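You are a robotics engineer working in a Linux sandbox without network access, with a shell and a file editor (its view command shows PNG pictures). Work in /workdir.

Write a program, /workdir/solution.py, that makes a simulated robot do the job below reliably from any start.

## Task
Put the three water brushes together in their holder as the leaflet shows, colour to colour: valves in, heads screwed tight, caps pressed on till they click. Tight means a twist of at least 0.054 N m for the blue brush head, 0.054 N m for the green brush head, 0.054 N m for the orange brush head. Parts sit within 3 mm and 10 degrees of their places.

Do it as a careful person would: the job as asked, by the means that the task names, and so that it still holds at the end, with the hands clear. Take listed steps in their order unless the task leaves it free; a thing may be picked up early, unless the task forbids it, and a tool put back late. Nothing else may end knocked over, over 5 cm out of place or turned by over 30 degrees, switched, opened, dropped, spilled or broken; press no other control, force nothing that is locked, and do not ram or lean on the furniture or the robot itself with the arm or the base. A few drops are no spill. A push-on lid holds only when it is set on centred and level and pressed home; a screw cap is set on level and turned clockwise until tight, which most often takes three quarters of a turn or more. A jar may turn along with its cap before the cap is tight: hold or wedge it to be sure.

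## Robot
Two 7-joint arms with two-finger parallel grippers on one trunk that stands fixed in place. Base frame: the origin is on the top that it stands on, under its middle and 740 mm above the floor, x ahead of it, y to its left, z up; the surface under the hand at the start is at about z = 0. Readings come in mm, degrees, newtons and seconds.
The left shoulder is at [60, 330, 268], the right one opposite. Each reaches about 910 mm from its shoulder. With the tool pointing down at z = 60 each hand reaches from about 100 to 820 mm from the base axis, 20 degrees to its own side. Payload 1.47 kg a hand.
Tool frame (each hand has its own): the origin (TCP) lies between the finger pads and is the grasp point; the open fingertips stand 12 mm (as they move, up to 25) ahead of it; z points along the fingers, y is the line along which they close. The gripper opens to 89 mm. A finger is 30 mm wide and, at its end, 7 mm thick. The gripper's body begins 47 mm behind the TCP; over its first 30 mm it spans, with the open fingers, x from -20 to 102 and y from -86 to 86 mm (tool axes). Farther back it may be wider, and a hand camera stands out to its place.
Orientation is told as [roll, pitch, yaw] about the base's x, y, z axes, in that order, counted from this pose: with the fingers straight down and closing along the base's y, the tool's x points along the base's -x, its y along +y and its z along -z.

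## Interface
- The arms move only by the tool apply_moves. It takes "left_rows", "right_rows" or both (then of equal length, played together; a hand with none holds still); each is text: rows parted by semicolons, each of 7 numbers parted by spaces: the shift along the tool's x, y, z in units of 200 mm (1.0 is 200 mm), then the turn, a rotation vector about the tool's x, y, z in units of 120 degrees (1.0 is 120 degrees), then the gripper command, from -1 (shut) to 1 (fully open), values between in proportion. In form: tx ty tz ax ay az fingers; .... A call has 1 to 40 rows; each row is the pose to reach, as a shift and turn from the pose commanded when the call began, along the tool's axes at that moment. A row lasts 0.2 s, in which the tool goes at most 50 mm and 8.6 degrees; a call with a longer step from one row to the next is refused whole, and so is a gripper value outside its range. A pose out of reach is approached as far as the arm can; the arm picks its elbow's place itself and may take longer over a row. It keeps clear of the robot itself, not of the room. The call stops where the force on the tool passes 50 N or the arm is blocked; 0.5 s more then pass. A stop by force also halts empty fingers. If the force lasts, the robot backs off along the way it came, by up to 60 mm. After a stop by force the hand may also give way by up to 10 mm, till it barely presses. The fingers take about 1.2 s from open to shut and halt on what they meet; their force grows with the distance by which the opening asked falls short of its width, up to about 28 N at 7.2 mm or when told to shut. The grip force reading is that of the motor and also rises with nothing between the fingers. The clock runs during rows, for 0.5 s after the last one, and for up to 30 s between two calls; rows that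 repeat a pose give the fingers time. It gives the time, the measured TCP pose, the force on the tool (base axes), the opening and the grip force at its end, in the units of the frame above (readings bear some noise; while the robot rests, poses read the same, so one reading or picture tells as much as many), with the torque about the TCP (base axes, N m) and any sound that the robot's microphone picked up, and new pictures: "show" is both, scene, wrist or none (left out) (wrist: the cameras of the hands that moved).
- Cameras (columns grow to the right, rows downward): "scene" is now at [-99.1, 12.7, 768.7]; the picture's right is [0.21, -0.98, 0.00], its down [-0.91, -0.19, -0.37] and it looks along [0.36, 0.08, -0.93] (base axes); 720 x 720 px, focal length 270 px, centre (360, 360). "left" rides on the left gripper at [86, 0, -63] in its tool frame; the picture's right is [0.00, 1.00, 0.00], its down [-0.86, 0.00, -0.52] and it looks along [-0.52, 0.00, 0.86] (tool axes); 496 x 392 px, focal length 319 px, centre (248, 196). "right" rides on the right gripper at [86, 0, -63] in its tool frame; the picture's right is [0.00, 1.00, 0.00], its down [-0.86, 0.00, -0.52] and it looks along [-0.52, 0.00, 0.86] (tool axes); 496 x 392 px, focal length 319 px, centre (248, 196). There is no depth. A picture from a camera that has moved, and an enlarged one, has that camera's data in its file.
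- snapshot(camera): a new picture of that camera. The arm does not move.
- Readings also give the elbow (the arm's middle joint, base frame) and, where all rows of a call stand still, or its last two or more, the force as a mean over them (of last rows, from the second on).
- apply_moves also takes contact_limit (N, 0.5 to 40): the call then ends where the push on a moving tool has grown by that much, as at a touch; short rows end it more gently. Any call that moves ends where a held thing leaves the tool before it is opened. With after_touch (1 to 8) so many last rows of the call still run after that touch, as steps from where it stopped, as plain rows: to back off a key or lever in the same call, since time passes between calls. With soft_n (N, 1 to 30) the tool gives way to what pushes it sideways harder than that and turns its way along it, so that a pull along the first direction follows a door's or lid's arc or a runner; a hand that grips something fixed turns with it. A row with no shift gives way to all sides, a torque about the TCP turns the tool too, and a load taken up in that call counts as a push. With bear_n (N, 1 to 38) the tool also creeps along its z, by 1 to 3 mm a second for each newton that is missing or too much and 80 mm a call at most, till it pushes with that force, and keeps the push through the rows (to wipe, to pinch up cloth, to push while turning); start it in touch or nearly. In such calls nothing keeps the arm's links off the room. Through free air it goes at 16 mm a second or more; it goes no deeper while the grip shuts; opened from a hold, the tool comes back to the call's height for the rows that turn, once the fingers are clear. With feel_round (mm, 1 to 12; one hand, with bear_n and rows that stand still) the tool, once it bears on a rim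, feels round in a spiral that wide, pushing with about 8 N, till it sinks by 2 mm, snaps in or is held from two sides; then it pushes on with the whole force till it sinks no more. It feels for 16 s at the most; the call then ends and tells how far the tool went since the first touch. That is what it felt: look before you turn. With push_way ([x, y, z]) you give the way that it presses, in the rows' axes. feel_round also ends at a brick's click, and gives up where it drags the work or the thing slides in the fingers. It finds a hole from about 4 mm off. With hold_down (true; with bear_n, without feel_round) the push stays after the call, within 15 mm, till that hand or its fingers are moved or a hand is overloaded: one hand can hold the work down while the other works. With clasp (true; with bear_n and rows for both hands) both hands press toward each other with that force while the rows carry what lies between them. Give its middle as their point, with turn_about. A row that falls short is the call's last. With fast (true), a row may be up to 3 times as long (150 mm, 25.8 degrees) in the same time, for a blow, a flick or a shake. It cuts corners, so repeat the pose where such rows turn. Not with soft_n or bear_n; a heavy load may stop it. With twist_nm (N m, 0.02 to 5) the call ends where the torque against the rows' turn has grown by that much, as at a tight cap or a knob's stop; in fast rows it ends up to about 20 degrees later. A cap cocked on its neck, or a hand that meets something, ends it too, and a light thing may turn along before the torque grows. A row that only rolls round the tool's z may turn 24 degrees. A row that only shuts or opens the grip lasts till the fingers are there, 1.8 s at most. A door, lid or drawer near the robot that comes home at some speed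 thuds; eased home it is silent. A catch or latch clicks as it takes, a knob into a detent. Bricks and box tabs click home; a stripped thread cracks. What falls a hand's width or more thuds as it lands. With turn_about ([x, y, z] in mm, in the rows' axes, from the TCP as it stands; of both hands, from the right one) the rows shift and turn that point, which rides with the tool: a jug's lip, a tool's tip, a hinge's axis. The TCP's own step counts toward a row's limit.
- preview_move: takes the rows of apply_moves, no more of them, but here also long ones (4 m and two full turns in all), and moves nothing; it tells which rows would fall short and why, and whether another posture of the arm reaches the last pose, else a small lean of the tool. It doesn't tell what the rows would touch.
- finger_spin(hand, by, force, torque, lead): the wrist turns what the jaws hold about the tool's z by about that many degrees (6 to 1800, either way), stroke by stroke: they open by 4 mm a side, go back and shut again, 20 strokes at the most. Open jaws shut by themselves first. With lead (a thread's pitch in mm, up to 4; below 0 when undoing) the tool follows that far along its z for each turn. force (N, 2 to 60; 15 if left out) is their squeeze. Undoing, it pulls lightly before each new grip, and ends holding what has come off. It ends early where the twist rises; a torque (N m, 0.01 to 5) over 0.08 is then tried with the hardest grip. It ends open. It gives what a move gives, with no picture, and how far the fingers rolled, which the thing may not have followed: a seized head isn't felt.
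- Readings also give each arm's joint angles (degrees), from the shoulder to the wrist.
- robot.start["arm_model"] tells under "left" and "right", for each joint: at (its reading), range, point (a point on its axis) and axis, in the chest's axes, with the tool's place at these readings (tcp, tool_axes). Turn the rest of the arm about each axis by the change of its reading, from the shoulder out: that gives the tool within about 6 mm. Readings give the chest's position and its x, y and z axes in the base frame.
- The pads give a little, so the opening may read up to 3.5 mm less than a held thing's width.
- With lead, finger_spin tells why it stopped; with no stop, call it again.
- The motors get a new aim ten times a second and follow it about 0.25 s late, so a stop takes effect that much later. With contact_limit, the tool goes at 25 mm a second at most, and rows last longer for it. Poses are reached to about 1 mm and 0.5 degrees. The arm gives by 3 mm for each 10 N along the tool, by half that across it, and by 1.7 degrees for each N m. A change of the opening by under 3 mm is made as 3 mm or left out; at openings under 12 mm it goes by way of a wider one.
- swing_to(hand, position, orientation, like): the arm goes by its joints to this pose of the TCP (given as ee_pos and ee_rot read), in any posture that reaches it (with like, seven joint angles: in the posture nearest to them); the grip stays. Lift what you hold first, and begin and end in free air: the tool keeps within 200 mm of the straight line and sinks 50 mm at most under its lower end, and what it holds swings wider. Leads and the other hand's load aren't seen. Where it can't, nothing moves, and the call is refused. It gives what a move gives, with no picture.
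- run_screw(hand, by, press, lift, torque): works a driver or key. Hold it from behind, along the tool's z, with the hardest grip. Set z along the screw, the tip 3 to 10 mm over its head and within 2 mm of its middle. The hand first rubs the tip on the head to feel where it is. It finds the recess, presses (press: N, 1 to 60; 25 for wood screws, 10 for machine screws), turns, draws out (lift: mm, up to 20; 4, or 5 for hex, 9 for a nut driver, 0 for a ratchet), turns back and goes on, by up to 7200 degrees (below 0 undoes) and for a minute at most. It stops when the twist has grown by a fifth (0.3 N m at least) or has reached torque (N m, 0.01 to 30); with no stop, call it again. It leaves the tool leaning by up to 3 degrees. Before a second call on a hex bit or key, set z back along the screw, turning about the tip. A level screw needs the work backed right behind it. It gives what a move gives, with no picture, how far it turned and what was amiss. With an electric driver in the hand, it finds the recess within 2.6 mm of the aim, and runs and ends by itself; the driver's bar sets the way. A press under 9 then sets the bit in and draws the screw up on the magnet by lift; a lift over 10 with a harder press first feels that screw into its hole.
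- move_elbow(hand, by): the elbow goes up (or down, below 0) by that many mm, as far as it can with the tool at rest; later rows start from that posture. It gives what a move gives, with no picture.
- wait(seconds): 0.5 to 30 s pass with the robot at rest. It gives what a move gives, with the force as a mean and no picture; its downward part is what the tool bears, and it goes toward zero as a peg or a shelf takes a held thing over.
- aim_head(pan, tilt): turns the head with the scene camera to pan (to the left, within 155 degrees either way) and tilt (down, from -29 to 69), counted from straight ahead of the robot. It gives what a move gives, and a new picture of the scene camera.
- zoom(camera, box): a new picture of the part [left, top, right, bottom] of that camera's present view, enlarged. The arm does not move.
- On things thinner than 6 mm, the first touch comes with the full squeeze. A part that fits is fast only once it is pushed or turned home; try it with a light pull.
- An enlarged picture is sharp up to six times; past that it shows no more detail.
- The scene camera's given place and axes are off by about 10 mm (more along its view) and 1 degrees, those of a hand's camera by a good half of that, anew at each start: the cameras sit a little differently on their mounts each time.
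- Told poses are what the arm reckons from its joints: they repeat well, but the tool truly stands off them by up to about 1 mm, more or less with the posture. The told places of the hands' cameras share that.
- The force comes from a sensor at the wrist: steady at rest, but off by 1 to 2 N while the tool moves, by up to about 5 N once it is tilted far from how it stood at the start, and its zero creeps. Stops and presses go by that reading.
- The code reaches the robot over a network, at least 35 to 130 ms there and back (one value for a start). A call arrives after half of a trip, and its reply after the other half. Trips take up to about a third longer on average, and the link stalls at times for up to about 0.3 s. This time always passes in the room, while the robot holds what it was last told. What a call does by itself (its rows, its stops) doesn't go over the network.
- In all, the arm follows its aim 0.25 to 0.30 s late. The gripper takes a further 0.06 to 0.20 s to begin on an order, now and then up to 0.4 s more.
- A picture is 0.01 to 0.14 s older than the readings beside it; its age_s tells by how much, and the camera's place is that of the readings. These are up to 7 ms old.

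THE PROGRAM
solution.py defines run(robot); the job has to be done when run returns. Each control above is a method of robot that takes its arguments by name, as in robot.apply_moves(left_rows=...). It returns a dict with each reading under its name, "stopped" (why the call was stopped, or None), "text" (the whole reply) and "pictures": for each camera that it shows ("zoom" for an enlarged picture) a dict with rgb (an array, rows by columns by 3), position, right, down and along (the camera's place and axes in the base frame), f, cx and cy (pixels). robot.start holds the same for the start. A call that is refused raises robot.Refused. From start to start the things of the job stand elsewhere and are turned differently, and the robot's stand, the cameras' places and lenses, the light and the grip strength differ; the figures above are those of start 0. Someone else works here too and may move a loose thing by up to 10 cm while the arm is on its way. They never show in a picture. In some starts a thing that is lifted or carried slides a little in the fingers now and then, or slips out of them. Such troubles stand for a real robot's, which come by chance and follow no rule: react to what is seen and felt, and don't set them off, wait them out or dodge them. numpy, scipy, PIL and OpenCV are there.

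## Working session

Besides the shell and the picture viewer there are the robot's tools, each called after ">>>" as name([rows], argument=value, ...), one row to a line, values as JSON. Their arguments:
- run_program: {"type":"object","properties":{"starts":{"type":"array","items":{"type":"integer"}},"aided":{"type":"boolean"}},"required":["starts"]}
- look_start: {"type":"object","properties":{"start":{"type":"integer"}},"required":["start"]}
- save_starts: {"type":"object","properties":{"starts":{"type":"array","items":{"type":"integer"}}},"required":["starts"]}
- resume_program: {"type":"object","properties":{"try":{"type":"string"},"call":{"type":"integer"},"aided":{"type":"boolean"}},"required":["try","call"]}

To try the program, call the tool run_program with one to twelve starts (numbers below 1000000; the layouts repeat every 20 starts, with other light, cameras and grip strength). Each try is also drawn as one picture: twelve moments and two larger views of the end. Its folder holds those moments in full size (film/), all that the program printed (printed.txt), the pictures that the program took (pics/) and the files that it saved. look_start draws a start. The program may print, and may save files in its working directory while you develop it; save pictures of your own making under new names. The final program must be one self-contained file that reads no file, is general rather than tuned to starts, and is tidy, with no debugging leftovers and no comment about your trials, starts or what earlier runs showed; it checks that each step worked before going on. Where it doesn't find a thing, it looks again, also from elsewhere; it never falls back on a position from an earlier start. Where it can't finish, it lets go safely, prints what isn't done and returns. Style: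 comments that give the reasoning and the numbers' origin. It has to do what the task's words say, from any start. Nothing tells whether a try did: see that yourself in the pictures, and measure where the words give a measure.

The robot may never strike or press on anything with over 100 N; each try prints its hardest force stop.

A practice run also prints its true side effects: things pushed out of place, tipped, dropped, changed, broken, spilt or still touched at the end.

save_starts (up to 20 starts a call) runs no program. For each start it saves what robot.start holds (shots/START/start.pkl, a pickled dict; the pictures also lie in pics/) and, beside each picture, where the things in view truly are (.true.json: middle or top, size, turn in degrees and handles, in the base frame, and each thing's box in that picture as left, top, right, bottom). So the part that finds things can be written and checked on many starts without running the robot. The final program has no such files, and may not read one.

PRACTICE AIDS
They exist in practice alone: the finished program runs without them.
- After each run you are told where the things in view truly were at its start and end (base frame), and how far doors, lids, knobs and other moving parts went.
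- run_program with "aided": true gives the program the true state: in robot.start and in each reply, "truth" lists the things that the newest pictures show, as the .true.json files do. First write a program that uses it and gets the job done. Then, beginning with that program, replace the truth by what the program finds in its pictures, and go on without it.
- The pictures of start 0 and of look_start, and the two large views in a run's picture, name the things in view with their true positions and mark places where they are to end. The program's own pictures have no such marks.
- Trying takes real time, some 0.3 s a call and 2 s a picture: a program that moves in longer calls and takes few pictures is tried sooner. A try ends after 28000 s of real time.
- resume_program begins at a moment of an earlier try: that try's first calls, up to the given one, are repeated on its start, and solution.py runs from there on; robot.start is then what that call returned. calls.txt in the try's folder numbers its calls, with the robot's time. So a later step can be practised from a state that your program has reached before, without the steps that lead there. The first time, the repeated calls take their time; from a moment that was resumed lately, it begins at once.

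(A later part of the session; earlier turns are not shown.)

```bash
cd /workdir; cat src/e_shapes.py src/f_picture.py
```

```text
# ---------------------------------------------------------------------------------------------------
# The things of the job (sizes measured in enlarged pictures)
# ---------------------------------------------------------------------------------------------------

COLOURS = ("orange", "green", "blue")  # the sockets in the order of the holder's y axis
HOLDER_HALF, SOCKET_PITCH, SOCKET_DEPTH = np.array([25.5, 87.5, 19.75]), 58.0, 32.0
BOARD_HALF, PEG_PITCH, PEG_TOP = np.array([75.0, 80.0, 7.0]), 52.0, 23.0


def ring(radius, z, square=False):
    """Points round a circle, or round a square of this half width whose corners are rounded to 2 mm."""
    angles = (np.arange(32) + 0.5) * np.pi / 16
    ways = np.column_stack([np.cos(angles), np.sin(angles)])
    return np.column_stack([np.sign(ways) * (radius - 2) + 2 * ways if square else radius * ways, np.full(32, z)])


def box_corners(half):
    return np.array(list(itertools.product((-1, 1), repeat=3))) * half


class Shape:
    """A part, with z along its axis from the end that goes in first, as convex pieces of one colour.

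    A piece is a list of (z, radius). A mark is a flat disc on top: (colour, z, radius).
    """

    def __init__(self, colour, profiles, grip, seat, sinks, stands, square=False, mark=None, bristles=0.0, droop=0.0):
        self.colour, self.square = colour, square
        self.pieces = [(colour, np.vstack([ring(r, z, square and k == 0) for z, r in profile]))
                       for k, profile in enumerate(profiles)]
        self.mark = mark and (mark[0], ring(mark[2], mark[1]))
        self.grip = grip  # the stretch of the axis over which the part has its full, even width
        self.seat, self.sinks = seat, sinks  # how high it sits over the socket's floor, and how deep it goes in
        self.mouth = (seat + sinks) * UP  # where its lower end is as it begins to go in
        self.stands = stands  # the ways up in which it can stand
        self.droop = droop  # how far the axis dips when the part lies on the table
        self.profile = np.vstack(profiles).astype(float)
        self.length, self.radius = self.profile.max(0) + (bristles, 0)
        self.rest_height = self.radius - self.length / 2 * np.sin(np.radians(droop))  # of its middle, lying
        self.balls = np.array([(0, 0, z, self.radius_at(z)) for z in np.linspace(4, self.length - 4, 9)])

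    def bounds(self, margin, low=0.0, high=np.inf):
        """The corners of a box round a stretch of the part."""
        high = min(high, self.length)
        return box_corners(np.add((self.radius, self.radius, (high - low) / 2), margin)) + (low + high) / 2 * UP

    def skin(self, low, high):
        """Points all over a stretch of the part."""
        return np.vstack([ring(self.radius_at(z), z)[::4] for z in np.linspace(low, min(high, self.profile[-1, 0]), 6)])

    def radius_at(self, z):
        return np.interp(z, *self.profile.T)


def shape_of(kind, colour):
    if kind == "barrel":
        return Shape("pale " + colour, [[(0, 5.6), (2, 7.5), (83, 7.5), (84.6, 6.5)], [(84.6, 6), (96.5, 5.9)]],
                     grip=(2, 83), seat=0, sinks=SOCKET_DEPTH, stands=(1,), square=True)
    if kind == "valve":
        return Shape("black", [[(0, 2.5), (0.6, 3), (9.8, 3)], [(9.8, 5.95), (17, 5.95), (18, 5)]],
                     grip=(10, 17), seat=86.7, sinks=9.8, stands=(1, -1), mark=("white", 18, 3))
    if kind == "head":
        return Shape("deep " + colour, [[(0, 10), (17.3, 9.85)], [(17.3, 8.05), (27.6, 8.05), (38.8, 3.3)]],
                     grip=(0, 17), seat=84.6, sinks=20, stands=(1,), bristles=16.2, droop=8)
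    return Shape("pale " + colour, [[(0, 10.2), (12, 10.25), (42, 9.8), (45, 8.1)]], grip=(0, 42), seat=102.4, sinks=37.5, stands=(1, -1))


class Part:
    def __init__(self, kind, colour):
        self.kind, self.colour, self.shape = kind, colour, shape_of(kind, colour)
        self.pose = None  # None while it is not known where it is
        self.seated = False
        self.failures = 0

    def __str__(self):
        return f"valve of the {self.colour} brush" if self.kind == "valve" else f"{self.colour} {self.kind}"

    @property
    def middle(self):
        return carry(self.pose, [(0, 0, self.shape.length / 2)])[0]

    @property
    def yaw(self):
        return np.degrees(np.arctan2(self.pose[1, 2], self.pose[0, 2]))

    def distance(self, points):
        local = (points - self.pose[:3, 3]) @ self.pose[:3, :3]
        z, half = local[..., 2], self.shape.length / 2
        out = np.abs(local[..., :2]).max(-1) if self.shape.square else np.linalg.norm(local[..., :2], axis=-1)
        return corner_distance(np.stack([out - self.shape.radius_at(z), np.abs(z - half) - half], -1))


# ---------------------------------------------------------------------------------------------------
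# Pictures, and fitting a known shape to them
# ---------------------------------------------------------------------------------------------------

# Colours as (log red/green, log blue/green) less the same of the table, which cancels the light's and the
# camera's cast. The holder's and the peg board's wood has the tint of the pale orange parts.
TINTS = {"table": [(0.01, -0.01), (-0.05, 0.06)], "white": [(-0.16, 0.19)],
         "pale orange": [(0.14, -0.15)], "deep orange": [(0.52, -0.5), (0.42, -0.27)],
         "pale green": [(-0.48, -0.06)], "deep green": [(-0.84, -0.35), (-0.7, -0.22)],
         "pale blue": [(-0.38, 0.47)], "deep blue": [(-0.58, 0.77), (-0.46, 0.67)]}


def tint(rgb):
    logs = np.log(rgb + 6)  # the 6 keeps the grain of dark pixels from looking like colour
    return logs[..., ::2] - logs[..., 1:2]


def ramp(value, low, high):
    return np.clip((value - low) / (high - low), 0, 1)


def disc(radius):
    return cv2.getStructuringElement(cv2.MORPH_ELLIPSE, (2 * int(radius) + 1,) * 2)


class Picture:
    def __init__(self, data, hand):
        self.hand, self.rgb = hand, np.asarray(data["rgb"], np.float32)
        self.told = frame(data["position"], data["along"], data["right"])
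        self.focal, self.centre = data["f"], np.array([data["cx"], data["cy"]]) - 0.5
        self.size = np.array(self.rgb.shape[1::-1])
        self.root = np.sqrt(self.rgb)  # the grain is about even on this scale
        (boxes, balls), (more_boxes, more_balls) = hand.screens(own=True), hand.other.screens()
        self.opening, self.screens = hand.opening, (boxes + more_boxes, np.vstack([balls, more_balls]))

    @property
    def camera(self):
        return self.told @ self.hand.camera_error

    def project(self, points):
        camera = self.camera
        seen = (points - camera[:3, 3]) @ camera[:3, :3]
        return seen[..., :2] / np.maximum(seen[..., 2:], 1) * self.focal + self.centre

    def sample(self, image, pixels):
        pixels = pixels.astype(np.float32)
        return cv2.remap(image, pixels[..., 0], pixels[..., 1], cv2.INTER_LINEAR, borderMode=cv2.BORDER_REPLICATE)

    def inside(self, pixels):
        return ((pixels > 2) & (pixels < self.size - 3)).all(-1)

    def likeness(self):
        """For each colour, how much each pixel looks like it, from 0 to 1."""
        smooth = cv2.GaussianBlur(self.rgb, (0, 0), 0.7 if self.focal < 500 else 1.2)
        tints = tint(smooth) - self.hand.table_tint
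        odds = {name: np.exp(-np.min([np.linalg.norm(tints - t, axis=-1) for t in samples], 0) / 0.035)
                for name, samples in TINTS.items()}
        total = sum(odds.values())
        maps = {name: value / total for name, value in odds.items()}
        light = smooth.max(-1) / np.percentile(smooth.max(-1), 78)
        # A shadow on wood is as dark as a valve, but keeps the wood's tint.
        coolness = tints[..., 1] - tints[..., 0]
        maps["black"] = ramp(light, 0.75, 0.45) * ramp(coolness, 0.05, 0.2) * (maps["white"] + maps["table"]) ** 0.3
        maps["white"] = maps["white"] * ramp(light, 0.45, 0.75)
        maps["table"] = maps["table"] * ramp(light, 0.2, 0.35)
        maps["finger"] = ramp(smooth.mean(-1), 105, 60)
        # From afar a standing valve is a white dot about 5 pixels wide in a dark ring about 10 wide.
        level = np.log(self.rgb[..., 2] + 6)
        undotted = cv2.morphologyEx(level, cv2.MORPH_OPEN, disc(4))
        ringed = np.minimum(level - undotted, 1.5 * cv2.morphologyEx(undotted, cv2.MORPH_BLACKHAT, disc(11)))
        maps["dot"] = cv2.dilate(ramp(ringed, 0.15, 0.6), disc(2))
        return {name: value.astype(np.float32) for name, value in maps.items()}

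    def edges(self, pixels, normals, reach, colours):
        """Search along an outline's outward normals for where its colours end: the offsets, and how sure.

        The colour says which edge is meant; the sharpest change of the raw picture nearby says where it lies.
        """
        pitch = max(0.25, reach / 32)
        steps = np.arange(-reach - 4, reach + 4, pitch)
        lines = pixels[:, None] + normals[:, None] * steps[:, None]
        side = normals[:, None, ::-1] * (1, -1)

        def along(image):
            return np.mean([self.sample(image, lines + k * side) for k in (-1, 0, 1)], 0)

        def smoothed(profiles, width, order):
            return ndimage.gaussian_filter1d(profiles, width / pitch, axis=1, order=order, mode="nearest") / pitch ** order

        like = sum(along(self.likeness[name]) * (colours == name)[:, None] for name in set(colours))
        width = max(1.5, reach / 5)
        ending = np.maximum(-2.5 * width * smoothed(like, width, 1), 0)  # a full step gives about 1
        ending += 0.1 * smoothed(like, width, 0)  # an edge against a like colour counts a little
        # Shadows and shading have soft edges; taking off the slope at a coarser scale leaves the sharp ones.
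        raw, fine = along(self.root), max(0.7, pitch)
        change = 3 * fine * np.linalg.norm(smoothed(raw, fine, 1) - 0.8 * smoothed(raw, fine + 2.5, 1), axis=-1)
        score = (ending + 0.08) ** 0.6 * ramp(change, 0.05, 1.5) ** 0.6 * (np.abs(steps) <= reach)
        # The outline moves as a whole, so the edges near its best common slide are preferred.
        slides = np.reshape(np.meshgrid(*[np.linspace(-reach, reach, 21)] * 2), (2, -1))
        spread = ndimage.maximum_filter1d(score, 1 + 2 * int(max(1, reach / 8) / pitch), axis=1)
        index = np.clip(np.round((normals @ slides - steps[0]) / pitch).astype(int), 0, len(steps) - 1)
        merit = np.take_along_axis(spread, index, 1).sum(0) * (1 - 0.05 * (slides ** 2).sum(0) / reach ** 2)
        score /= 1 + ((steps - (normals @ slides[:, merit.argmax()])[:, None]) / max(1.5, reach / 3)) ** 2
        near = np.abs(steps - steps[score.argmax(1), None]) <= max(1, pitch)
        rows, best = np.arange(len(pixels)), np.clip((change * near).argmax(1), 1, len(steps) - 2)
        a, b, c = (change[rows, best + k] for k in (-1, 0, 1))
        offsets = steps[best] + pitch * np.clip((a - c) / (2 * (a - 2 * b + c) - 1e-9), -1, 1)
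        return offsets, ramp(ending[rows, best], -0.15, 0.25) * ramp(b, 0.08, 0.4)


def silhouette(pieces, place, picture):
    """Points along the outline of a body of convex pieces, with the outward normals in the picture."""
    hulls, result = [], []
    for _, corners in pieces:
        pixels = picture.project(carry(place, corners)).astype(np.float32)
        order = cv2.convexHull(pixels, returnPoints=False)[:, 0]
        hulls.append((corners[np.r_[order, order[0]]], pixels[np.r_[order, order[0]]]))
    for index, (corners, pixels) in enumerate(hulls):
        sides = np.diff(pixels, axis=0) + 1e-6
        run = np.r_[0, np.cumsum(np.linalg.norm(sides, axis=1))]
        count = int(np.clip(run[-1] / 4, 12, 110))
        at = (np.arange(count) + 0.5) * run[-1] / count
        points = np.column_stack([np.interp(at, run, c) for c in corners.T])
        normals = unit(sides[np.searchsorted(run, at) - 1, ::-1] * (1, -1))
        beyond = picture.project(carry(place, points)) + 1.5 * normals
        free = np.ones(count, bool)
        for other, (_, hull) in enumerate(hulls):
            if other != index:
                outward = np.diff(hull, axis=0)[:, ::-1] * (1, -1)
                free &= (((beyond[:, None] - hull[:-1]) * outward).sum(-1) > 0).any(1)
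        result.append((pieces[index][0], points[free], normals[free]))
    return result


class Sighting:
    """The edges that one picture shows near a model's outline, within a reach in mm."""

    def __init__(self, outline, place, picture, reach, hidden=None):
        self.picture = picture
        self.scale = picture.focal / max(np.linalg.norm(place[:3, 3] - picture.camera[:3, 3]), 100)
        self.noise = max(0.6, reach * self.scale / 4)
        pieces = outline(place, picture)
        colours = np.concatenate([[colour] * len(points) for colour, points, _ in pieces])
        points, normals = (np.vstack([piece[k] for piece in pieces]) for k in (1, 2))
        pixels = picture.project(carry(place, points))
        keep = picture.inside(pixels)
        if hidden is not None:
            keep &= ~hidden(carry(place, points), picture)
        self.points, self.pixels, self.normals, self.sure = points[keep], pixels[keep], normals[keep], np.zeros(0)
        if keep.any():
            offsets, self.sure = picture.edges(self.pixels, self.normals, max(2.0, reach * self.scale), colours[keep])
            self.pixels += offsets[:, None] * self.normals

    def misses(self, place):
        return ((self.picture.project(carry(place, self.points)) - self.pixels) * self.normals).sum(1) / self.noise


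def varied(place, change, pivot=0.0):
    """A pose shifted along its own axes and turned about a point on its z axis."""
    return place @ shift(*change[:3]) @ shift(z=pivot) @ turn(*change[3:]) @ shift(z=-pivot)


def least_misses(misses, sure, change, spread):
    """One robust Gauss-Newton step that also keeps the change within its spread; with the misses left."""
    now = misses(change)
    slopes = np.column_stack([(misses(change + 0.01 * e) - now) / 0.01 for e in np.eye(len(change))])
    step, stiffness = np.zeros(len(change)), np.asarray(spread, float) ** -2
    for _ in range(8):
        # Neighbouring edge points err together, so six of them count as one measurement.
        weights = sure / (1 + (now + slopes @ step) ** 2) / 6
        step = -np.linalg.solve(slopes.T @ (weights[:, None] * slopes) + np.diag(stiffness),
                                slopes.T @ (weights * now) + stiffness * change)
    return change + step, now + slopes @ step


def fit(outline, start, pictures, spread, reaches, hidden=None, pivot=0.0, slack=0.7):
    """Move a model from its start pose till its outline lies on the edges in the pictures.

    outline(pose, picture) lists (colour, points, normals); spread says how far (mm along, degrees about the
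    model's axes) the start may be off; each reach (mm) is one round of searching for the edges. Each
    picture may slide by about slack mm, as the arm truly stands off its told pose by up to 1 mm.
    Gives the pose, and the share of the outline that lies on an edge.
    """
    def places(c):
        place = varied(start, c[:6], pivot)
        return [shift(*p.told[:3, :2] @ slide) @ place for p, slide in zip(pictures, c[6:].reshape(-1, 2))]

    change, support = np.zeros(6 + 2 * len(pictures)), 0.0
    for reach in reaches:
        seen = [Sighting(outline, place, picture, reach, hidden) for place, picture in zip(places(change), pictures)]
        sure = np.concatenate([[]] + [s.sure for s in seen])
        if len(sure) < 8:
            return start, 0.0
        change, left = least_misses(lambda c: np.concatenate([s.misses(p) for s, p in zip(seen, places(c))]),
                                    sure, change, np.r_[spread, np.full(2 * len(pictures), slack)])
        support = np.mean(sure / (1 + (left / 1.5) ** 4))
    return varied(start, change[:6], pivot), support


def calibrate(hand, pictures, landmarks=(), hidden=None):
    """Find how the camera sits on its mount.

    The open fingers, whose place in the tool frame is known, fix it for things near the hand. Landmarks
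    (outline, pose) that must stand still between the pictures fix its aim for things farther off.
    """
    y, tip = pictures[0].opening / 2, fingertip(pictures[0].opening)
    # The edges that stand against the background: the pad's end, its two long sides, the end's near side.
    edges = [((10, y, tip - 0.56), (-10, y, tip - 0.56), 12), ((-14.8, y, tip - 6), (-14.8, y, tip - 22), 12),
             ((16.1, y + 6.46, tip - 17), (16.1, y + 6.46, tip - 5), 12),
             ((15.1, y + 6, tip - 1.19), (15.1, y + 3, tip - 1.19), 3)]
    lines = [(np.linspace(a, b, n) * (1, side, 1), side) for a, b, n in edges for side in (-1, 1)]

    def fingers(place, picture):
        ways = [side * unit(np.diff(picture.project(p[:2]), axis=0)[0]) for p, side in lines]
        normals = [np.tile((-way[1], way[0]), (len(p), 1)) for way, (p, _) in zip(ways, lines)]
        return [("finger", np.vstack([p for p, _ in lines]), np.vstack(normals))]

    # The fingers stand still in all pictures, while the background averages out.
    still = copy.copy(pictures[0])
    still.rgb, still.told = np.mean([p.rgb for p in pictures], 0), CAMERA_MOUNT
    still.root = np.sqrt(still.rgb)
    still.__dict__.pop("likeness", None)
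    models = [(fingers, np.eye(4), [still], None)] + [(*mark, pictures, hidden) for mark in landmarks]
    change = np.zeros(6 * len(models))
    change[:6] = np.r_[hand.camera_error[:3, 3], rotation_vector(hand.camera_error)]

    def places(c):
        hand.camera_error = varied(np.eye(4), c[:6])
        return [np.eye(4)] + [varied(place, c[6 * k + 6:6 * k + 12]) for k, (_, place) in enumerate(landmarks)]

    def misses(c):
        return np.concatenate([s.misses(place) for place, some in zip(places(c), seen) for s in some])

    # The mount is specified to about 5 mm and half a degree; landmarks stand level on the table.
    spread = (5, 5, 8, 0.5, 0.5, 0.5) + (5, 5, 1, 0.1, 0.1, 2) * len(landmarks)
    for reach in (4, 3, 2, 1.5, 1, 0.6) if landmarks else (14, 10, 6, 3, 1.5, 0.8, 0.6):
        seen = [[Sighting(outline, place, p, reach if outline is not fingers or not landmarks else 0.6, hide)
                 for p in shown] for place, (outline, _, shown, hide) in zip(places(change), models)]
        sure = np.concatenate([s.sure * (4 if s.picture is still else 1) for some in seen for s in some])
        change, _ = least_misses(misses, sure, change, spread)
    return places(change)[1:]
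```

```bash
cd /workdir; cat src/g_see.py
```

```text
# ---------------------------------------------------------------------------------------------------
# Finding things on the table
# ---------------------------------------------------------------------------------------------------

MAP_POINTS = MAP_CORNER + MAP_CELL * np.moveaxis(np.indices(MAP_SHAPE), 0, -1)
# The holder's frame lies in its top, at the middle socket, with the colour patches on the -x side.
PATCHES = [("deep " + colour, box_corners((6.5, 16, 0)) + (-17.5, (k - 1) * SOCKET_PITCH, 0))
           for k, colour in enumerate(COLOURS)]
BOARD = [("pale orange", box_corners(BOARD_HALF))]


def outline_of(pieces, mark=None):
    def outline(place, picture):
        found = silhouette(pieces, place, picture)
        if mark is not None and unit(picture.camera[:3, 3] - carry(place, mark[1])[0]) @ place[:3, 2] > 0.4:
            found += silhouette([mark], place, picture)
        return found
    return outline


class PlanView:
    """Wide pictures laid on a surface over the map, given by its heights."""

    def __init__(self, pictures, heights, world):
        self.points = np.dstack([MAP_POINTS, np.broadcast_to(heights, MAP_SHAPE)])
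        self.views = []
        for picture in pictures:
            pixels = picture.project(self.points).astype(np.float32)
            shown = picture.inside(pixels)
            hidden = shown[2::4, 2::4].copy()  # every fourth cell is enough to find what is hidden
            hidden[hidden] = world.hidden(self.points[2::4, 2::4][hidden], picture)
            hidden = cv2.resize(hidden.astype(np.uint8), MAP_SHAPE[::-1], interpolation=cv2.INTER_NEAREST)
            self.views.append((picture, pixels, shown & (cv2.dilate(hidden, disc(2)) == 0)))
        self.count = np.sum([shown for _, _, shown in self.views], 0)

    def each(self, colour):
        return [picture.sample(picture.likeness[colour], pixels) * shown for picture, pixels, shown in self.views]

    def mean(self, colour):
        return (np.sum(self.each(colour), 0) / (self.count + 0.3)).astype(np.float32)


def best_match(pieces, maps, yaws):
    """Where the pieces, seen from above, are most filled with their colours and least surrounded by them.

    Gives each cell's best score, up to 1, and the yaw that has it.
    """
    size = int(max(np.linalg.norm(corners[:, :2], axis=1).max() for _, corners in pieces) / MAP_CELL) + 6
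    scores = []
    for yaw in yaws:
        parts = []
        for colour in maps:
            inner = np.zeros((2 * size + 1,) * 2, np.uint8)
            for corners in (corners for name, corners in pieces if name == colour):
                cells = carry(turn(z=yaw), corners)[:, 1::-1] / MAP_CELL + size
                cv2.fillConvexPoly(inner, cv2.convexHull(np.round(cells * 16).astype(np.int32)), 1, shift=4)
            around = cv2.dilate(inner, disc(8 / MAP_CELL)) - cv2.dilate(inner, disc(2 / MAP_CELL))
            parts.append(cv2.filter2D(maps[colour], -1, inner / inner.sum() - around / around.sum()))
        scores.append(np.min(parts, 0))
    return np.max(scores, 0), np.asarray(yaws)[np.argmax(scores, 0)]


def find_fixture(pieces, height, pictures, world, yaws):
    """The pose of a large thing that stands level, or None."""
    view = PlanView(pictures, height, world)
    score, yaw = best_match(pieces, {colour: view.mean(colour) for colour, _ in pieces}, yaws)
    cell = np.unravel_index(score.argmax(), MAP_SHAPE)
    start = shift(*MAP_POINTS[cell], height) @ turn(z=yaw[cell])
    place, support = fit(outline_of(pieces), start, pictures, (6, 6, 0.5, 0.1, 0.1, 4), (7, 5, 3, 2), world.hidden)
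    return place if score.max() > 0.25 and support > 0.3 else None


def add_holder(world, place):
    world.holder = place
    world.boxes["holder"] = (place @ shift(z=-HOLDER_HALF[2]), HOLDER_HALF)
    for side in (-1, 1):  # the metal tabs by which it is bolted down, and their bolts
        foot = place @ shift(0, side * (HOLDER_HALF[1] + 10), -2 * HOLDER_HALF[2])
        world.boxes[f"tab {side}"], world.boxes[f"bolt {side}"] = (foot, (11, 10, 2.5)), (foot, (4, 4, 6))


def add_board(world, place, pictures):
    """The peg board has a row of holes, a row of thin pegs and a row of thick ones."""
    def darkness(side):
        holes = carry(place, [(side * PEG_PITCH, k * PEG_PITCH, BOARD_HALF[2]) for k in (-1, 0, 1)])[None]
        return sum((p.sample(p.rgb, p.project(holes)).sum(-1) * p.inside(p.project(holes))).sum() for p in pictures)

    world.boxes["board"] = (place, BOARD_HALF)
    for row, k in itertools.product((0, max((-1, 1), key=darkness)), (-1, 0, 1)):
        peg = place @ shift(row * PEG_PITCH, k * PEG_PITCH, -BOARD_HALF[2])
        world.boxes[f"peg {abs(row)} {k}"] = (peg, (6.5, 6.5, PEG_TOP) if row else (5, 5, PEG_TOP))


def map_table(world, pictures):
    """Where the pictures show bare table; it ends at the walls."""
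    bare = np.any([cv2.blur(value, (3, 3)) > 0.6 for value in PlanView(pictures, 0, world).each("table")], 0)
    labels, _ = ndimage.label(cv2.morphologyEx(bare.astype(np.uint8), cv2.MORPH_OPEN, disc(6 / MAP_CELL)))
    world.bare = labels == np.bincount(labels[labels > 0]).argmax()
    for axis in (0, 1):
        world.walls[axis] = MAP_CORNER[axis] + MAP_CELL * np.flatnonzero(world.bare.sum(1 - axis) > 15).max()
    world.floor = 0.0
    map_clutter(world)


def map_clutter(world):
    """Whatever is neither bare table nor known is clutter, unless it is as small as a loose part."""
    points = np.dstack([MAP_POINTS, np.full(MAP_SHAPE, 8.0)])
    known = world.bare | (world.box_distance(points) < 25) | (world.part_distance(points) < 5)
    for pedestal in world.pedestals:
        known |= np.linalg.norm(MAP_POINTS - pedestal[:2], axis=-1) < 90
    clutter = cv2.morphologyEx((~known).astype(np.uint8), cv2.MORPH_OPEN, disc(26 / MAP_CELL))
    clutter = cv2.dilate(clutter, disc(16 / MAP_CELL)).astype(bool) & ~known  # gives back the rounded corners
    world.bare |= known & (world.part_distance(points) < 5)
    world.clutter = MAP_CELL * (ndimage.distance_transform_edt(~clutter) - ndimage.distance_transform_edt(clutter))


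def resting_poses(shape, foot, yaws):
    """How a part may rest over this point of the ground: lying (a head on its base and tip), or standing."""
    axes = [heading(yaw) - UP * np.sin(np.radians(shape.droop)) for yaw in yaws]
    lying = [frame(foot + UP * shape.rest_height, axis, UP) for axis in axes]
    standing = [frame(foot + UP * shape.length / 2, way * UP, heading(yaws[0])) for way in shape.stands]
    return [place @ shift(z=-shape.length / 2) for place in lying + standing]


class Search:
    """Looks for parts in wide pictures, on the table and on top of the peg board and the holder."""

    def __init__(self, pictures, world):
        self.pictures, self.world = pictures, world
        self.ground = world.ground(MAP_POINTS)
        self.low, self.high = (PlanView(pictures, self.ground + z, world) for z in (8, 18))
        # A part that lies close by clutter is at first taken for a piece of it, so its fringe counts half.
        fringe = (world.clutter > -18) & (world.clutter < 5) & ((world.walls - MAP_POINTS).min(-1) > 5)
        self.open = np.maximum(world.fixed_distance(self.low.points) > 1, 0.5 * fringe).astype(np.float32)

    def spots(self, part):
        """Where there is something of the part's colour and size: (score, foot, yaw), the best first."""
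        shape, found = part.shape, []
        lying = resting_poses(shape, np.zeros(3), [0])[0]
        cues = [([(colour, carry(lying, corners)) for colour, corners in shape.pieces], self.low, 1.0)]
        if shape.mark:  # dark specks are many, so the white dot counts for more
            cues = [([("dot", ring(4, 0))], self.high, 1.0), (cues[0][0], self.low, 0.7)]
        others = np.minimum(*(self.world.part_distance(view.points, part) for view in (self.low, self.high)))
        for pieces, view, weight in cues:
            colour = pieces[0][0]
            score, yaw = best_match(pieces, {colour: view.mean(colour) * (self.open > 0)}, range(0, 360, 10))
            score *= weight * self.open * (others > 3)
            for _ in range(5):
                cell = np.unravel_index(score.argmax(), MAP_SHAPE)
                found.append((score[cell], np.r_[MAP_POINTS[cell], self.ground[cell]], yaw[cell]))
                score[np.linalg.norm(MAP_POINTS - MAP_POINTS[cell], axis=-1) < 5 + shape.length / 3] = 0
        return sorted((entry for entry in found if entry[0] > 0.1), key=lambda entry: -entry[0])


def fit_part(part, start, pictures, hidden, spread, reaches, slack=0.7):
    """Fit a part that may be off by spread = (mm level, mm in height, degrees)."""
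    shape, (level, height, lean) = part.shape, spread
    moves = np.where(np.abs(start[2, :3]) > 0.7, height, level)
    return fit(outline_of(shape.pieces, shape.mark), start, pictures,
               (*moves, lean, lean, lean / 3 if shape.square else 1e-3), reaches, hidden, shape.length / 2, slack)


def likeliest(part, fits):
    # From above a valve's outline fits as well upside down, but upright it accounts for the dot too.
    return max(fits, key=lambda found: found[1] + (0.1 * found[0][2, 2] if part.shape.mark else 0))


def best_pose(part, foot, yaw, pictures, world, slack=0.7):
    """Try every way in which the part may rest there: the pose that fits best, and its support."""
    yaws = yaw + np.arange(0, 360, 60 if part.kind == "valve" else 180)
    pictures = [p for p in pictures if p.inside(p.project(foot))]
    fits = [fit_part(part, start, pictures, world.hidden, (4, 2, 10), (6, 4, 2.5, 1.5, 1, 0.7), slack)
            for start in resting_poses(part.shape, foot, yaws)]
    return likeliest(part, fits)


def bedded(shape, place, world):
    """A fitted pose set right by the rule that things rest on something, mostly in a usual way."""
    middle, axis = carry(place, [(0, 0, shape.length / 2)])[0], place[:3, 2]
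    usual = max(resting_poses(shape, middle * (1, 1, 0), [np.degrees(np.arctan2(axis[1], axis[0]))]),
                key=lambda option: option[:3, 2] @ axis)
    if usual[:3, 2] @ axis > np.cos(np.radians(5)):
        place = pose(usual[:3, :3], middle) @ shift(z=-shape.length / 2)
    if not shape.square and abs(axis[2]) < 0.9:
        place = frame(place[:3, 3], place[:3, 2], UP)
    along = np.linspace(0, shape.length, 25)
    under = carry(place, along[:, None] * UP)
    gaps = under[:, 2] - shape.radius_at(along) * np.sqrt(1.001 - place[2, 2] ** 2) - world.ground(under[:, :2])
    gap = gaps[gaps > -6].min(initial=6)
    return shift(z=-gap if gap < 3.5 else 0) @ place
```

```bash
cd /workdir; cat src/h_hand.py
```

```text
# ---------------------------------------------------------------------------------------------------
# Moving and looking with one hand
# ---------------------------------------------------------------------------------------------------

ARM_GAP = 45.0  # the robot itself halts an arm where these models of the two are about 32 mm apart
LOOK_ASIDE = 25.0  # two pictures from this far to either side give the depth to a few tenths of a mm


class Hand:
    """One arm with its gripper and camera. Both hands share the dict of the latest readings."""

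    def __init__(self, robot, name, readings, world):
        self.robot, self.name, self.readings, self.world = robot, name, readings, world
        self.arm = Arm(robot.start, name)
        self.other = None
        self.order = FULL_OPENING  # the opening that was asked for last
        self.held, self.in_hand = None, None  # the part in the fingers, and its pose in the tool frame
        self.way_out = None  # the pose to go back to while the fingers are down between things
        self.heard = ""  # the sounds during this hand's moves, since it was last cleared
        self.camera_error = np.eye(4)  # the camera's true pose in its told frame
        self.table_tint = np.zeros(2, np.float32)
        # An idle hand waits high in front of its own shoulder, where the other arm does not need to come.
        home = frame(self.arm.shoulder * (1, 1.03, 0) + (250, 0, 480), -UP, (1, 0, 0))
        postures, reached = self.arm.solve(home, self.arm.seeds(home))
        self.home = postures[np.where(reached, self.arm.strain(postures), np.inf).argmin()]

    def read(self, key):
        return np.array(self.readings[f"{self.name}_{key}"], float)

    @property
    def tool(self):
        return pose(Rotation.from_euler("xyz", self.read("ee_rot"), degrees=True).as_matrix() @ TOOL_DOWN,
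                    self.read("ee_pos"))

    @property
    def q(self):
        return np.radians(self.read("joint angles"))

    @property
    def opening(self):
        return float(self.read("grip_width"))

    def call(self, method, may_stop=False, **arguments):
        """One order to the robot; a refusal, or a stop that was not asked for, is a setback."""
        try:
            reply = getattr(self.robot, method)(**arguments)
        except self.robot.Refused as refusal:
            raise Refusal(f"the robot refused {method}: {refusal}") from None
        self.readings.update(reply)
        self.heard += str(reply.get("heard", ""))
        if self.held is not None and self.opening < 2 * self.held.shape.radius - 4.5:  # the pads give 3.5 mm
            part, self.held = self.held, None
            raise Setback(f"the {part} has slipped out of the fingers")
        if reply.get("stopped") and not may_stop:
            raise Setback(reply["stopped"])
        return reply

    # Checking postures

    def load(self, opening=None):
        """The gripper and what it holds, as balls in the tool frame."""
        balls = gripper_balls(self.opening if opening is None else opening)
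        if self.held is not None:
            balls = np.vstack([balls, carry_balls(self.in_hand, self.held.shape.balls)])
        return balls

    def body(self, q=None):
        tool, upper, lower = self.arm.balls((self.q if q is None else q)[None])
        return np.vstack([upper[0], lower[0], carry_balls(tool[0], thinned(self.load()))])

    def screens(self, own=False):
        """What of this arm hides things from the other camera, or from its own: (boxes, balls)."""
        tool, balls = self.tool, gripper_balls(self.opening)
        balls = balls[(balls[:, 3] > 6) & (balls[:, 3] < (20 if own else np.inf))]
        _, upper, lower = self.arm.balls(self.q[None])
        return ([(tool @ place, half) for place, half in finger_boxes(self.opening)],
                np.vstack([carry_balls(tool, balls), upper[0], lower[0]]))

    def link_room(self, q, load, other):
        """How far the links stay from the room, and the whole arm from itself and from the other arm."""
        tool, upper, lower = self.arm.balls(q)
        gripper = carry_balls(tool, thinned(load))
        room = self.world.clearance(lower)
        # The upper arm stands on the table and can meet nothing low; only the walls count for it.
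        room = np.minimum(room, (self.world.walls - upper[..., :2] - upper[..., 3:]).min((1, 2)))
        moving = np.concatenate([upper[:, 4:], lower, gripper], 1)
        room = np.minimum(room, gap_between(moving, other) - ARM_GAP)
        # The balls of neighbouring links overlap by up to 25 mm where the links themselves are clear.
        own = np.minimum(gap_between(gripper, upper), gap_between(lower[:, -6:], upper) + 10)
        own = np.minimum(own, gap_between(gripper[:, gripper[0, :, 3] < 40], lower[:, :10]) + 10)
        return np.where(own < 0, own, room)

    def room(self, q, opening=None):
        """The clearance of the whole arm, with what it holds. The links, drawn amply, need a third as much."""
        load = self.load(opening)
        return np.minimum(3 * self.link_room(q, load, self.other.body()),
                          self.world.clearance(carry_balls(self.arm.forward(q)[0], load), self.held))

    def postures(self, poses, load, other=None):
        """The easiest posture from which straight moves lead through all these poses, and its cost.

        The other arm is taken to be parked, unless its balls are given.
        """
        start, reached = self.arm.solve(poses[0], self.arm.seeds(poses[0]))
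        start = q = start[reached]
        cost, other = np.zeros(len(q)), self.other.body(self.other.home) if other is None else other
        for goal in poses:
            if np.isinf(cost).all():
                return None, np.inf
            after, reached = self.arm.solve(goal, q, rounds=8)
            room = self.link_room(after, load, other)
            strain = self.arm.strain(after) + np.maximum(0, 1 - room / 30) * 2
            # Joints that race during a short move betray a singular posture.
            strain += np.maximum(0, np.abs(after - q).max(1) - 0.45) * 6
            cost, q = np.maximum(cost, np.where(reached & (room > 0), strain, np.inf)), after
        return (None, np.inf) if np.isinf(cost).all() else (start[cost.argmin()], cost.min())

    # Moving

    def line(self, goal, step=40.0, degrees=8.0, rest=0, **options):
        """Go straight to a pose and rest there for some rows; gives whether a limit in the options stopped it."""
        way = inverse(self.tool) @ goal
        move, spin = way[:3, 3], rotation_vector(way)
        count = int(np.clip(np.ceil(max(np.linalg.norm(move) / step, np.linalg.norm(spin) / degrees)), 1, 40 - rest))
        shares = np.minimum(np.arange(1, count + rest + 1) / count, 1)
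        rows = ";".join(" ".join(f"{v:.5f}" for v in (*move * t / 200, *spin * t / 120,
                                                       2 * self.order / FULL_OPENING - 1)) for t in shares)
        reply = self.call("apply_moves", may_stop=bool(options), **{f"{self.name}_rows": rows}, **options)
        return bool(reply.get("stopped"))

    def settle(self, goal, within=0.15):
        """Poses are reached to about 1 mm but read to 0.1 mm, so small corrections do better."""
        for _ in range(4):
            self.line(goal, rest=2)
            miss = inverse(self.tool) @ goal
            if np.linalg.norm(miss[:3, 3]) < within and np.linalg.norm(rotation_vector(miss)) < 0.4:
                break
        if np.linalg.norm(miss[:3, 3]) > 1.5:
            raise Setback("the arm falls short of its aim")

    def grip(self, opening):
        self.order = float(np.clip(opening, 0, FULL_OPENING))
        self.call("apply_moves", **{f"{self.name}_rows": f"0 0 0 0 0 0 {2 * self.order / FULL_OPENING - 1:.4f}"})

    def route(self, goal):
        """Postures that lead to the goal by straight lines in joint space, with as much room as can be had."""
        ends = np.array([self.q, goal])
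        end_room, tools = self.room(ends), self.arm.forward(ends)[0]
        raised = [self.arm.solve(shift(z=z) @ tools, ends)[0] for z in (70, 160, 260)]
        scatter = np.random.default_rng(0).normal(0, 0.45, (60, 7))
        vias = np.vstack(raised + [r.mean(0) for r in raised] + [self.home, raised[1].mean(0) + scatter])

        def clear(a, b, wanted):
            path = np.linspace(a, b, 3 + int(np.abs(a - b).max() / 0.07))
            # Where an end has less room than is wanted, the room has to grow as the arm leaves it.
            excused = (end_room - 2 + 2 * wanted * np.abs(path[:, None] - ends).max(-1)).min(1)
            return (self.room(path) >= np.minimum(wanted, excused)).all()

        for wanted in (25, 12) if end_room[1] > 0 else ():  # swing_to ends some degrees off the posture asked
            if clear(*ends, wanted):
                return [goal]
            usable = vias[np.isfinite(self.arm.strain(vias)) & (self.room(vias) >= wanted)]
            pairs = itertools.product([v for v in usable if clear(ends[0], v, wanted)],
                                      [v for v in usable if clear(v, goal, wanted)])
            pairs = sorted(pairs, key=lambda pair: np.linalg.norm(np.diff([ends[0], *pair, goal], axis=0), axis=1).sum())
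            for first, last in pairs[:100]:
                if clear(first, last, wanted):
                    return [first, goal] if np.array_equal(first, last) else [first, last, goal]
        raise Setback("there is no clear way for the arm")

    def raised(self, q, opening=None):
        """The posture straight above this one from which the arm can swing: 30 mm clear, or as clear as may be."""
        tools = np.array([shift(z=z) for z in range(0, 150, 20)]) @ self.arm.forward(q[None])[0][0]
        postures, reached = self.arm.solve(tools, np.tile(q, (len(tools), 1)), rounds=12)
        room = self.room(postures, opening)
        open_way = np.cumprod(reached & np.isfinite(self.arm.strain(postures)) & (room > min(room[0], 8) - 2)) > 0
        return postures[np.where(open_way, np.minimum(room, 30), -np.inf).argmax()] if open_way.any() else q

    def back_out(self):
        goal, self.way_out = self.way_out, None
        if goal is not None:
            self.line(goal, step=12)

    def swing(self, goal, halvings=2):
        """Swing in pieces so short that the arm keeps to the way that was checked, and shorter if it refuses."""
        change = np.abs(goal - self.q) * (1, 1, 1, 1, 1, 1, 0.4)
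        for q in np.linspace(self.q, goal, 2 + int(change.max() / 1.1))[1:] if change.max() > 0.01 else ():
            tool = self.arm.forward(q[None])[0][0]
            angles = Rotation.from_matrix(tool[:3, :3] @ TOOL_DOWN).as_euler("xyz", degrees=True)
            try:
                self.call("swing_to", hand=self.name, position=tool[:3, 3].tolist(),
                          orientation=angles.tolist(), like=np.degrees(q).tolist())
            except Refusal:
                if not halvings:
                    raise
                self.swing((self.q + q) / 2, halvings - 1)
                self.swing(q, halvings - 1)

    def travel(self, goal, opening=None, sink=True):
        """Rise, set the opening of an empty hand in free air, swing over a posture, and sink to it."""
        self.back_out()
        self.glide(self.raised(self.q, max(self.opening, opening or 0)))
        if opening is not None and abs(opening - self.order) > 0.5:
            self.grip(opening)
        for via in self.route(self.raised(goal)):
            self.swing(via)
        if sink:
            self.glide(goal)

    def glide(self, q):
        tool = self.arm.forward(q[None])[0][0]
        if np.linalg.norm(tool[:3, 3] - self.tool[:3, 3]) > 8:
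            self.line(tool, step=25)

    @property
    def parked(self):
        return np.abs(self.q - self.home).max() < 0.25

    def park(self):
        if not self.parked:
            self.travel(self.home)

    def go_to(self, goal, opening=None, sink=True):
        self.other.park()
        self.travel(goal, opening, sink)

    # Looking

    def viewpoint(self, eye, target, other=None):
        """A posture that puts the camera at eye and aims it at target, with open fingers, and its cost."""
        load, best = gripper_balls(FULL_OPENING), (None, np.inf)
        for azimuth in range(0, 360, 30):
            tool = frame(eye, np.subtract(target, eye), heading(azimuth + 1)) @ inverse(CAMERA_MOUNT)
            if self.world.clearance(carry_balls(tool, load)) > 10:
                q, cost = self.postures([tool], load, other)
                if q is not None:
                    cost += 0.15 * np.abs(q - self.q).sum() + 2 * (1 + tool[2, 2])
                    best = min(best, (q, cost), key=lambda option: option[1])
        return best

    def look_both_ways(self, around):
        """Enlarged pictures from either side of where the hand is, as far as there is room; it ends there again."""
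        middle, pictures = self.tool, []
        for side in (1, -1):
            tools = middle @ np.array([shift(y=side * LOOK_ASIDE * share) for share in (0, 1 / 3, 2 / 3, 1)])
            postures, reached = self.arm.solve(tools, np.tile(self.q, (4, 1)), rounds=6)
            free = np.cumprod((reached & (self.room(postures) > 4))[1:]).sum()
            self.line(tools[free], step=25, rest=1)
            pictures.append(self.picture(around))
        self.line(middle, step=25)
        return pictures

    def picture(self, around=None):
        """A picture; given some points, an enlarged one that shows them all."""
        if around is None:
            return Picture(self.call("snapshot", camera=self.name)["pictures"][self.name], self)
        whole = self.robot.start["pictures"][self.name]
        size = np.array(whole["rgb"].shape[1::-1])
        seen = carry(inverse(self.tool @ CAMERA_MOUNT @ self.camera_error), around)
        pixels = seen[:, :2] / np.maximum(seen[:, 2:], 1) * whole["f"] + size / 2
        half = size / 2 * np.clip((np.ptp(pixels, axis=0) / size).max(), 1 / 6, 1)  # sharp up to six times
        middle = np.clip((pixels.min(0) + pixels.max(0)) / 2, half, size - half)
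        box = np.round([*(middle - half), *(middle + half)]).tolist()
        return Picture(self.call("zoom", camera=self.name, box=box)["pictures"]["zoom"], self)
```

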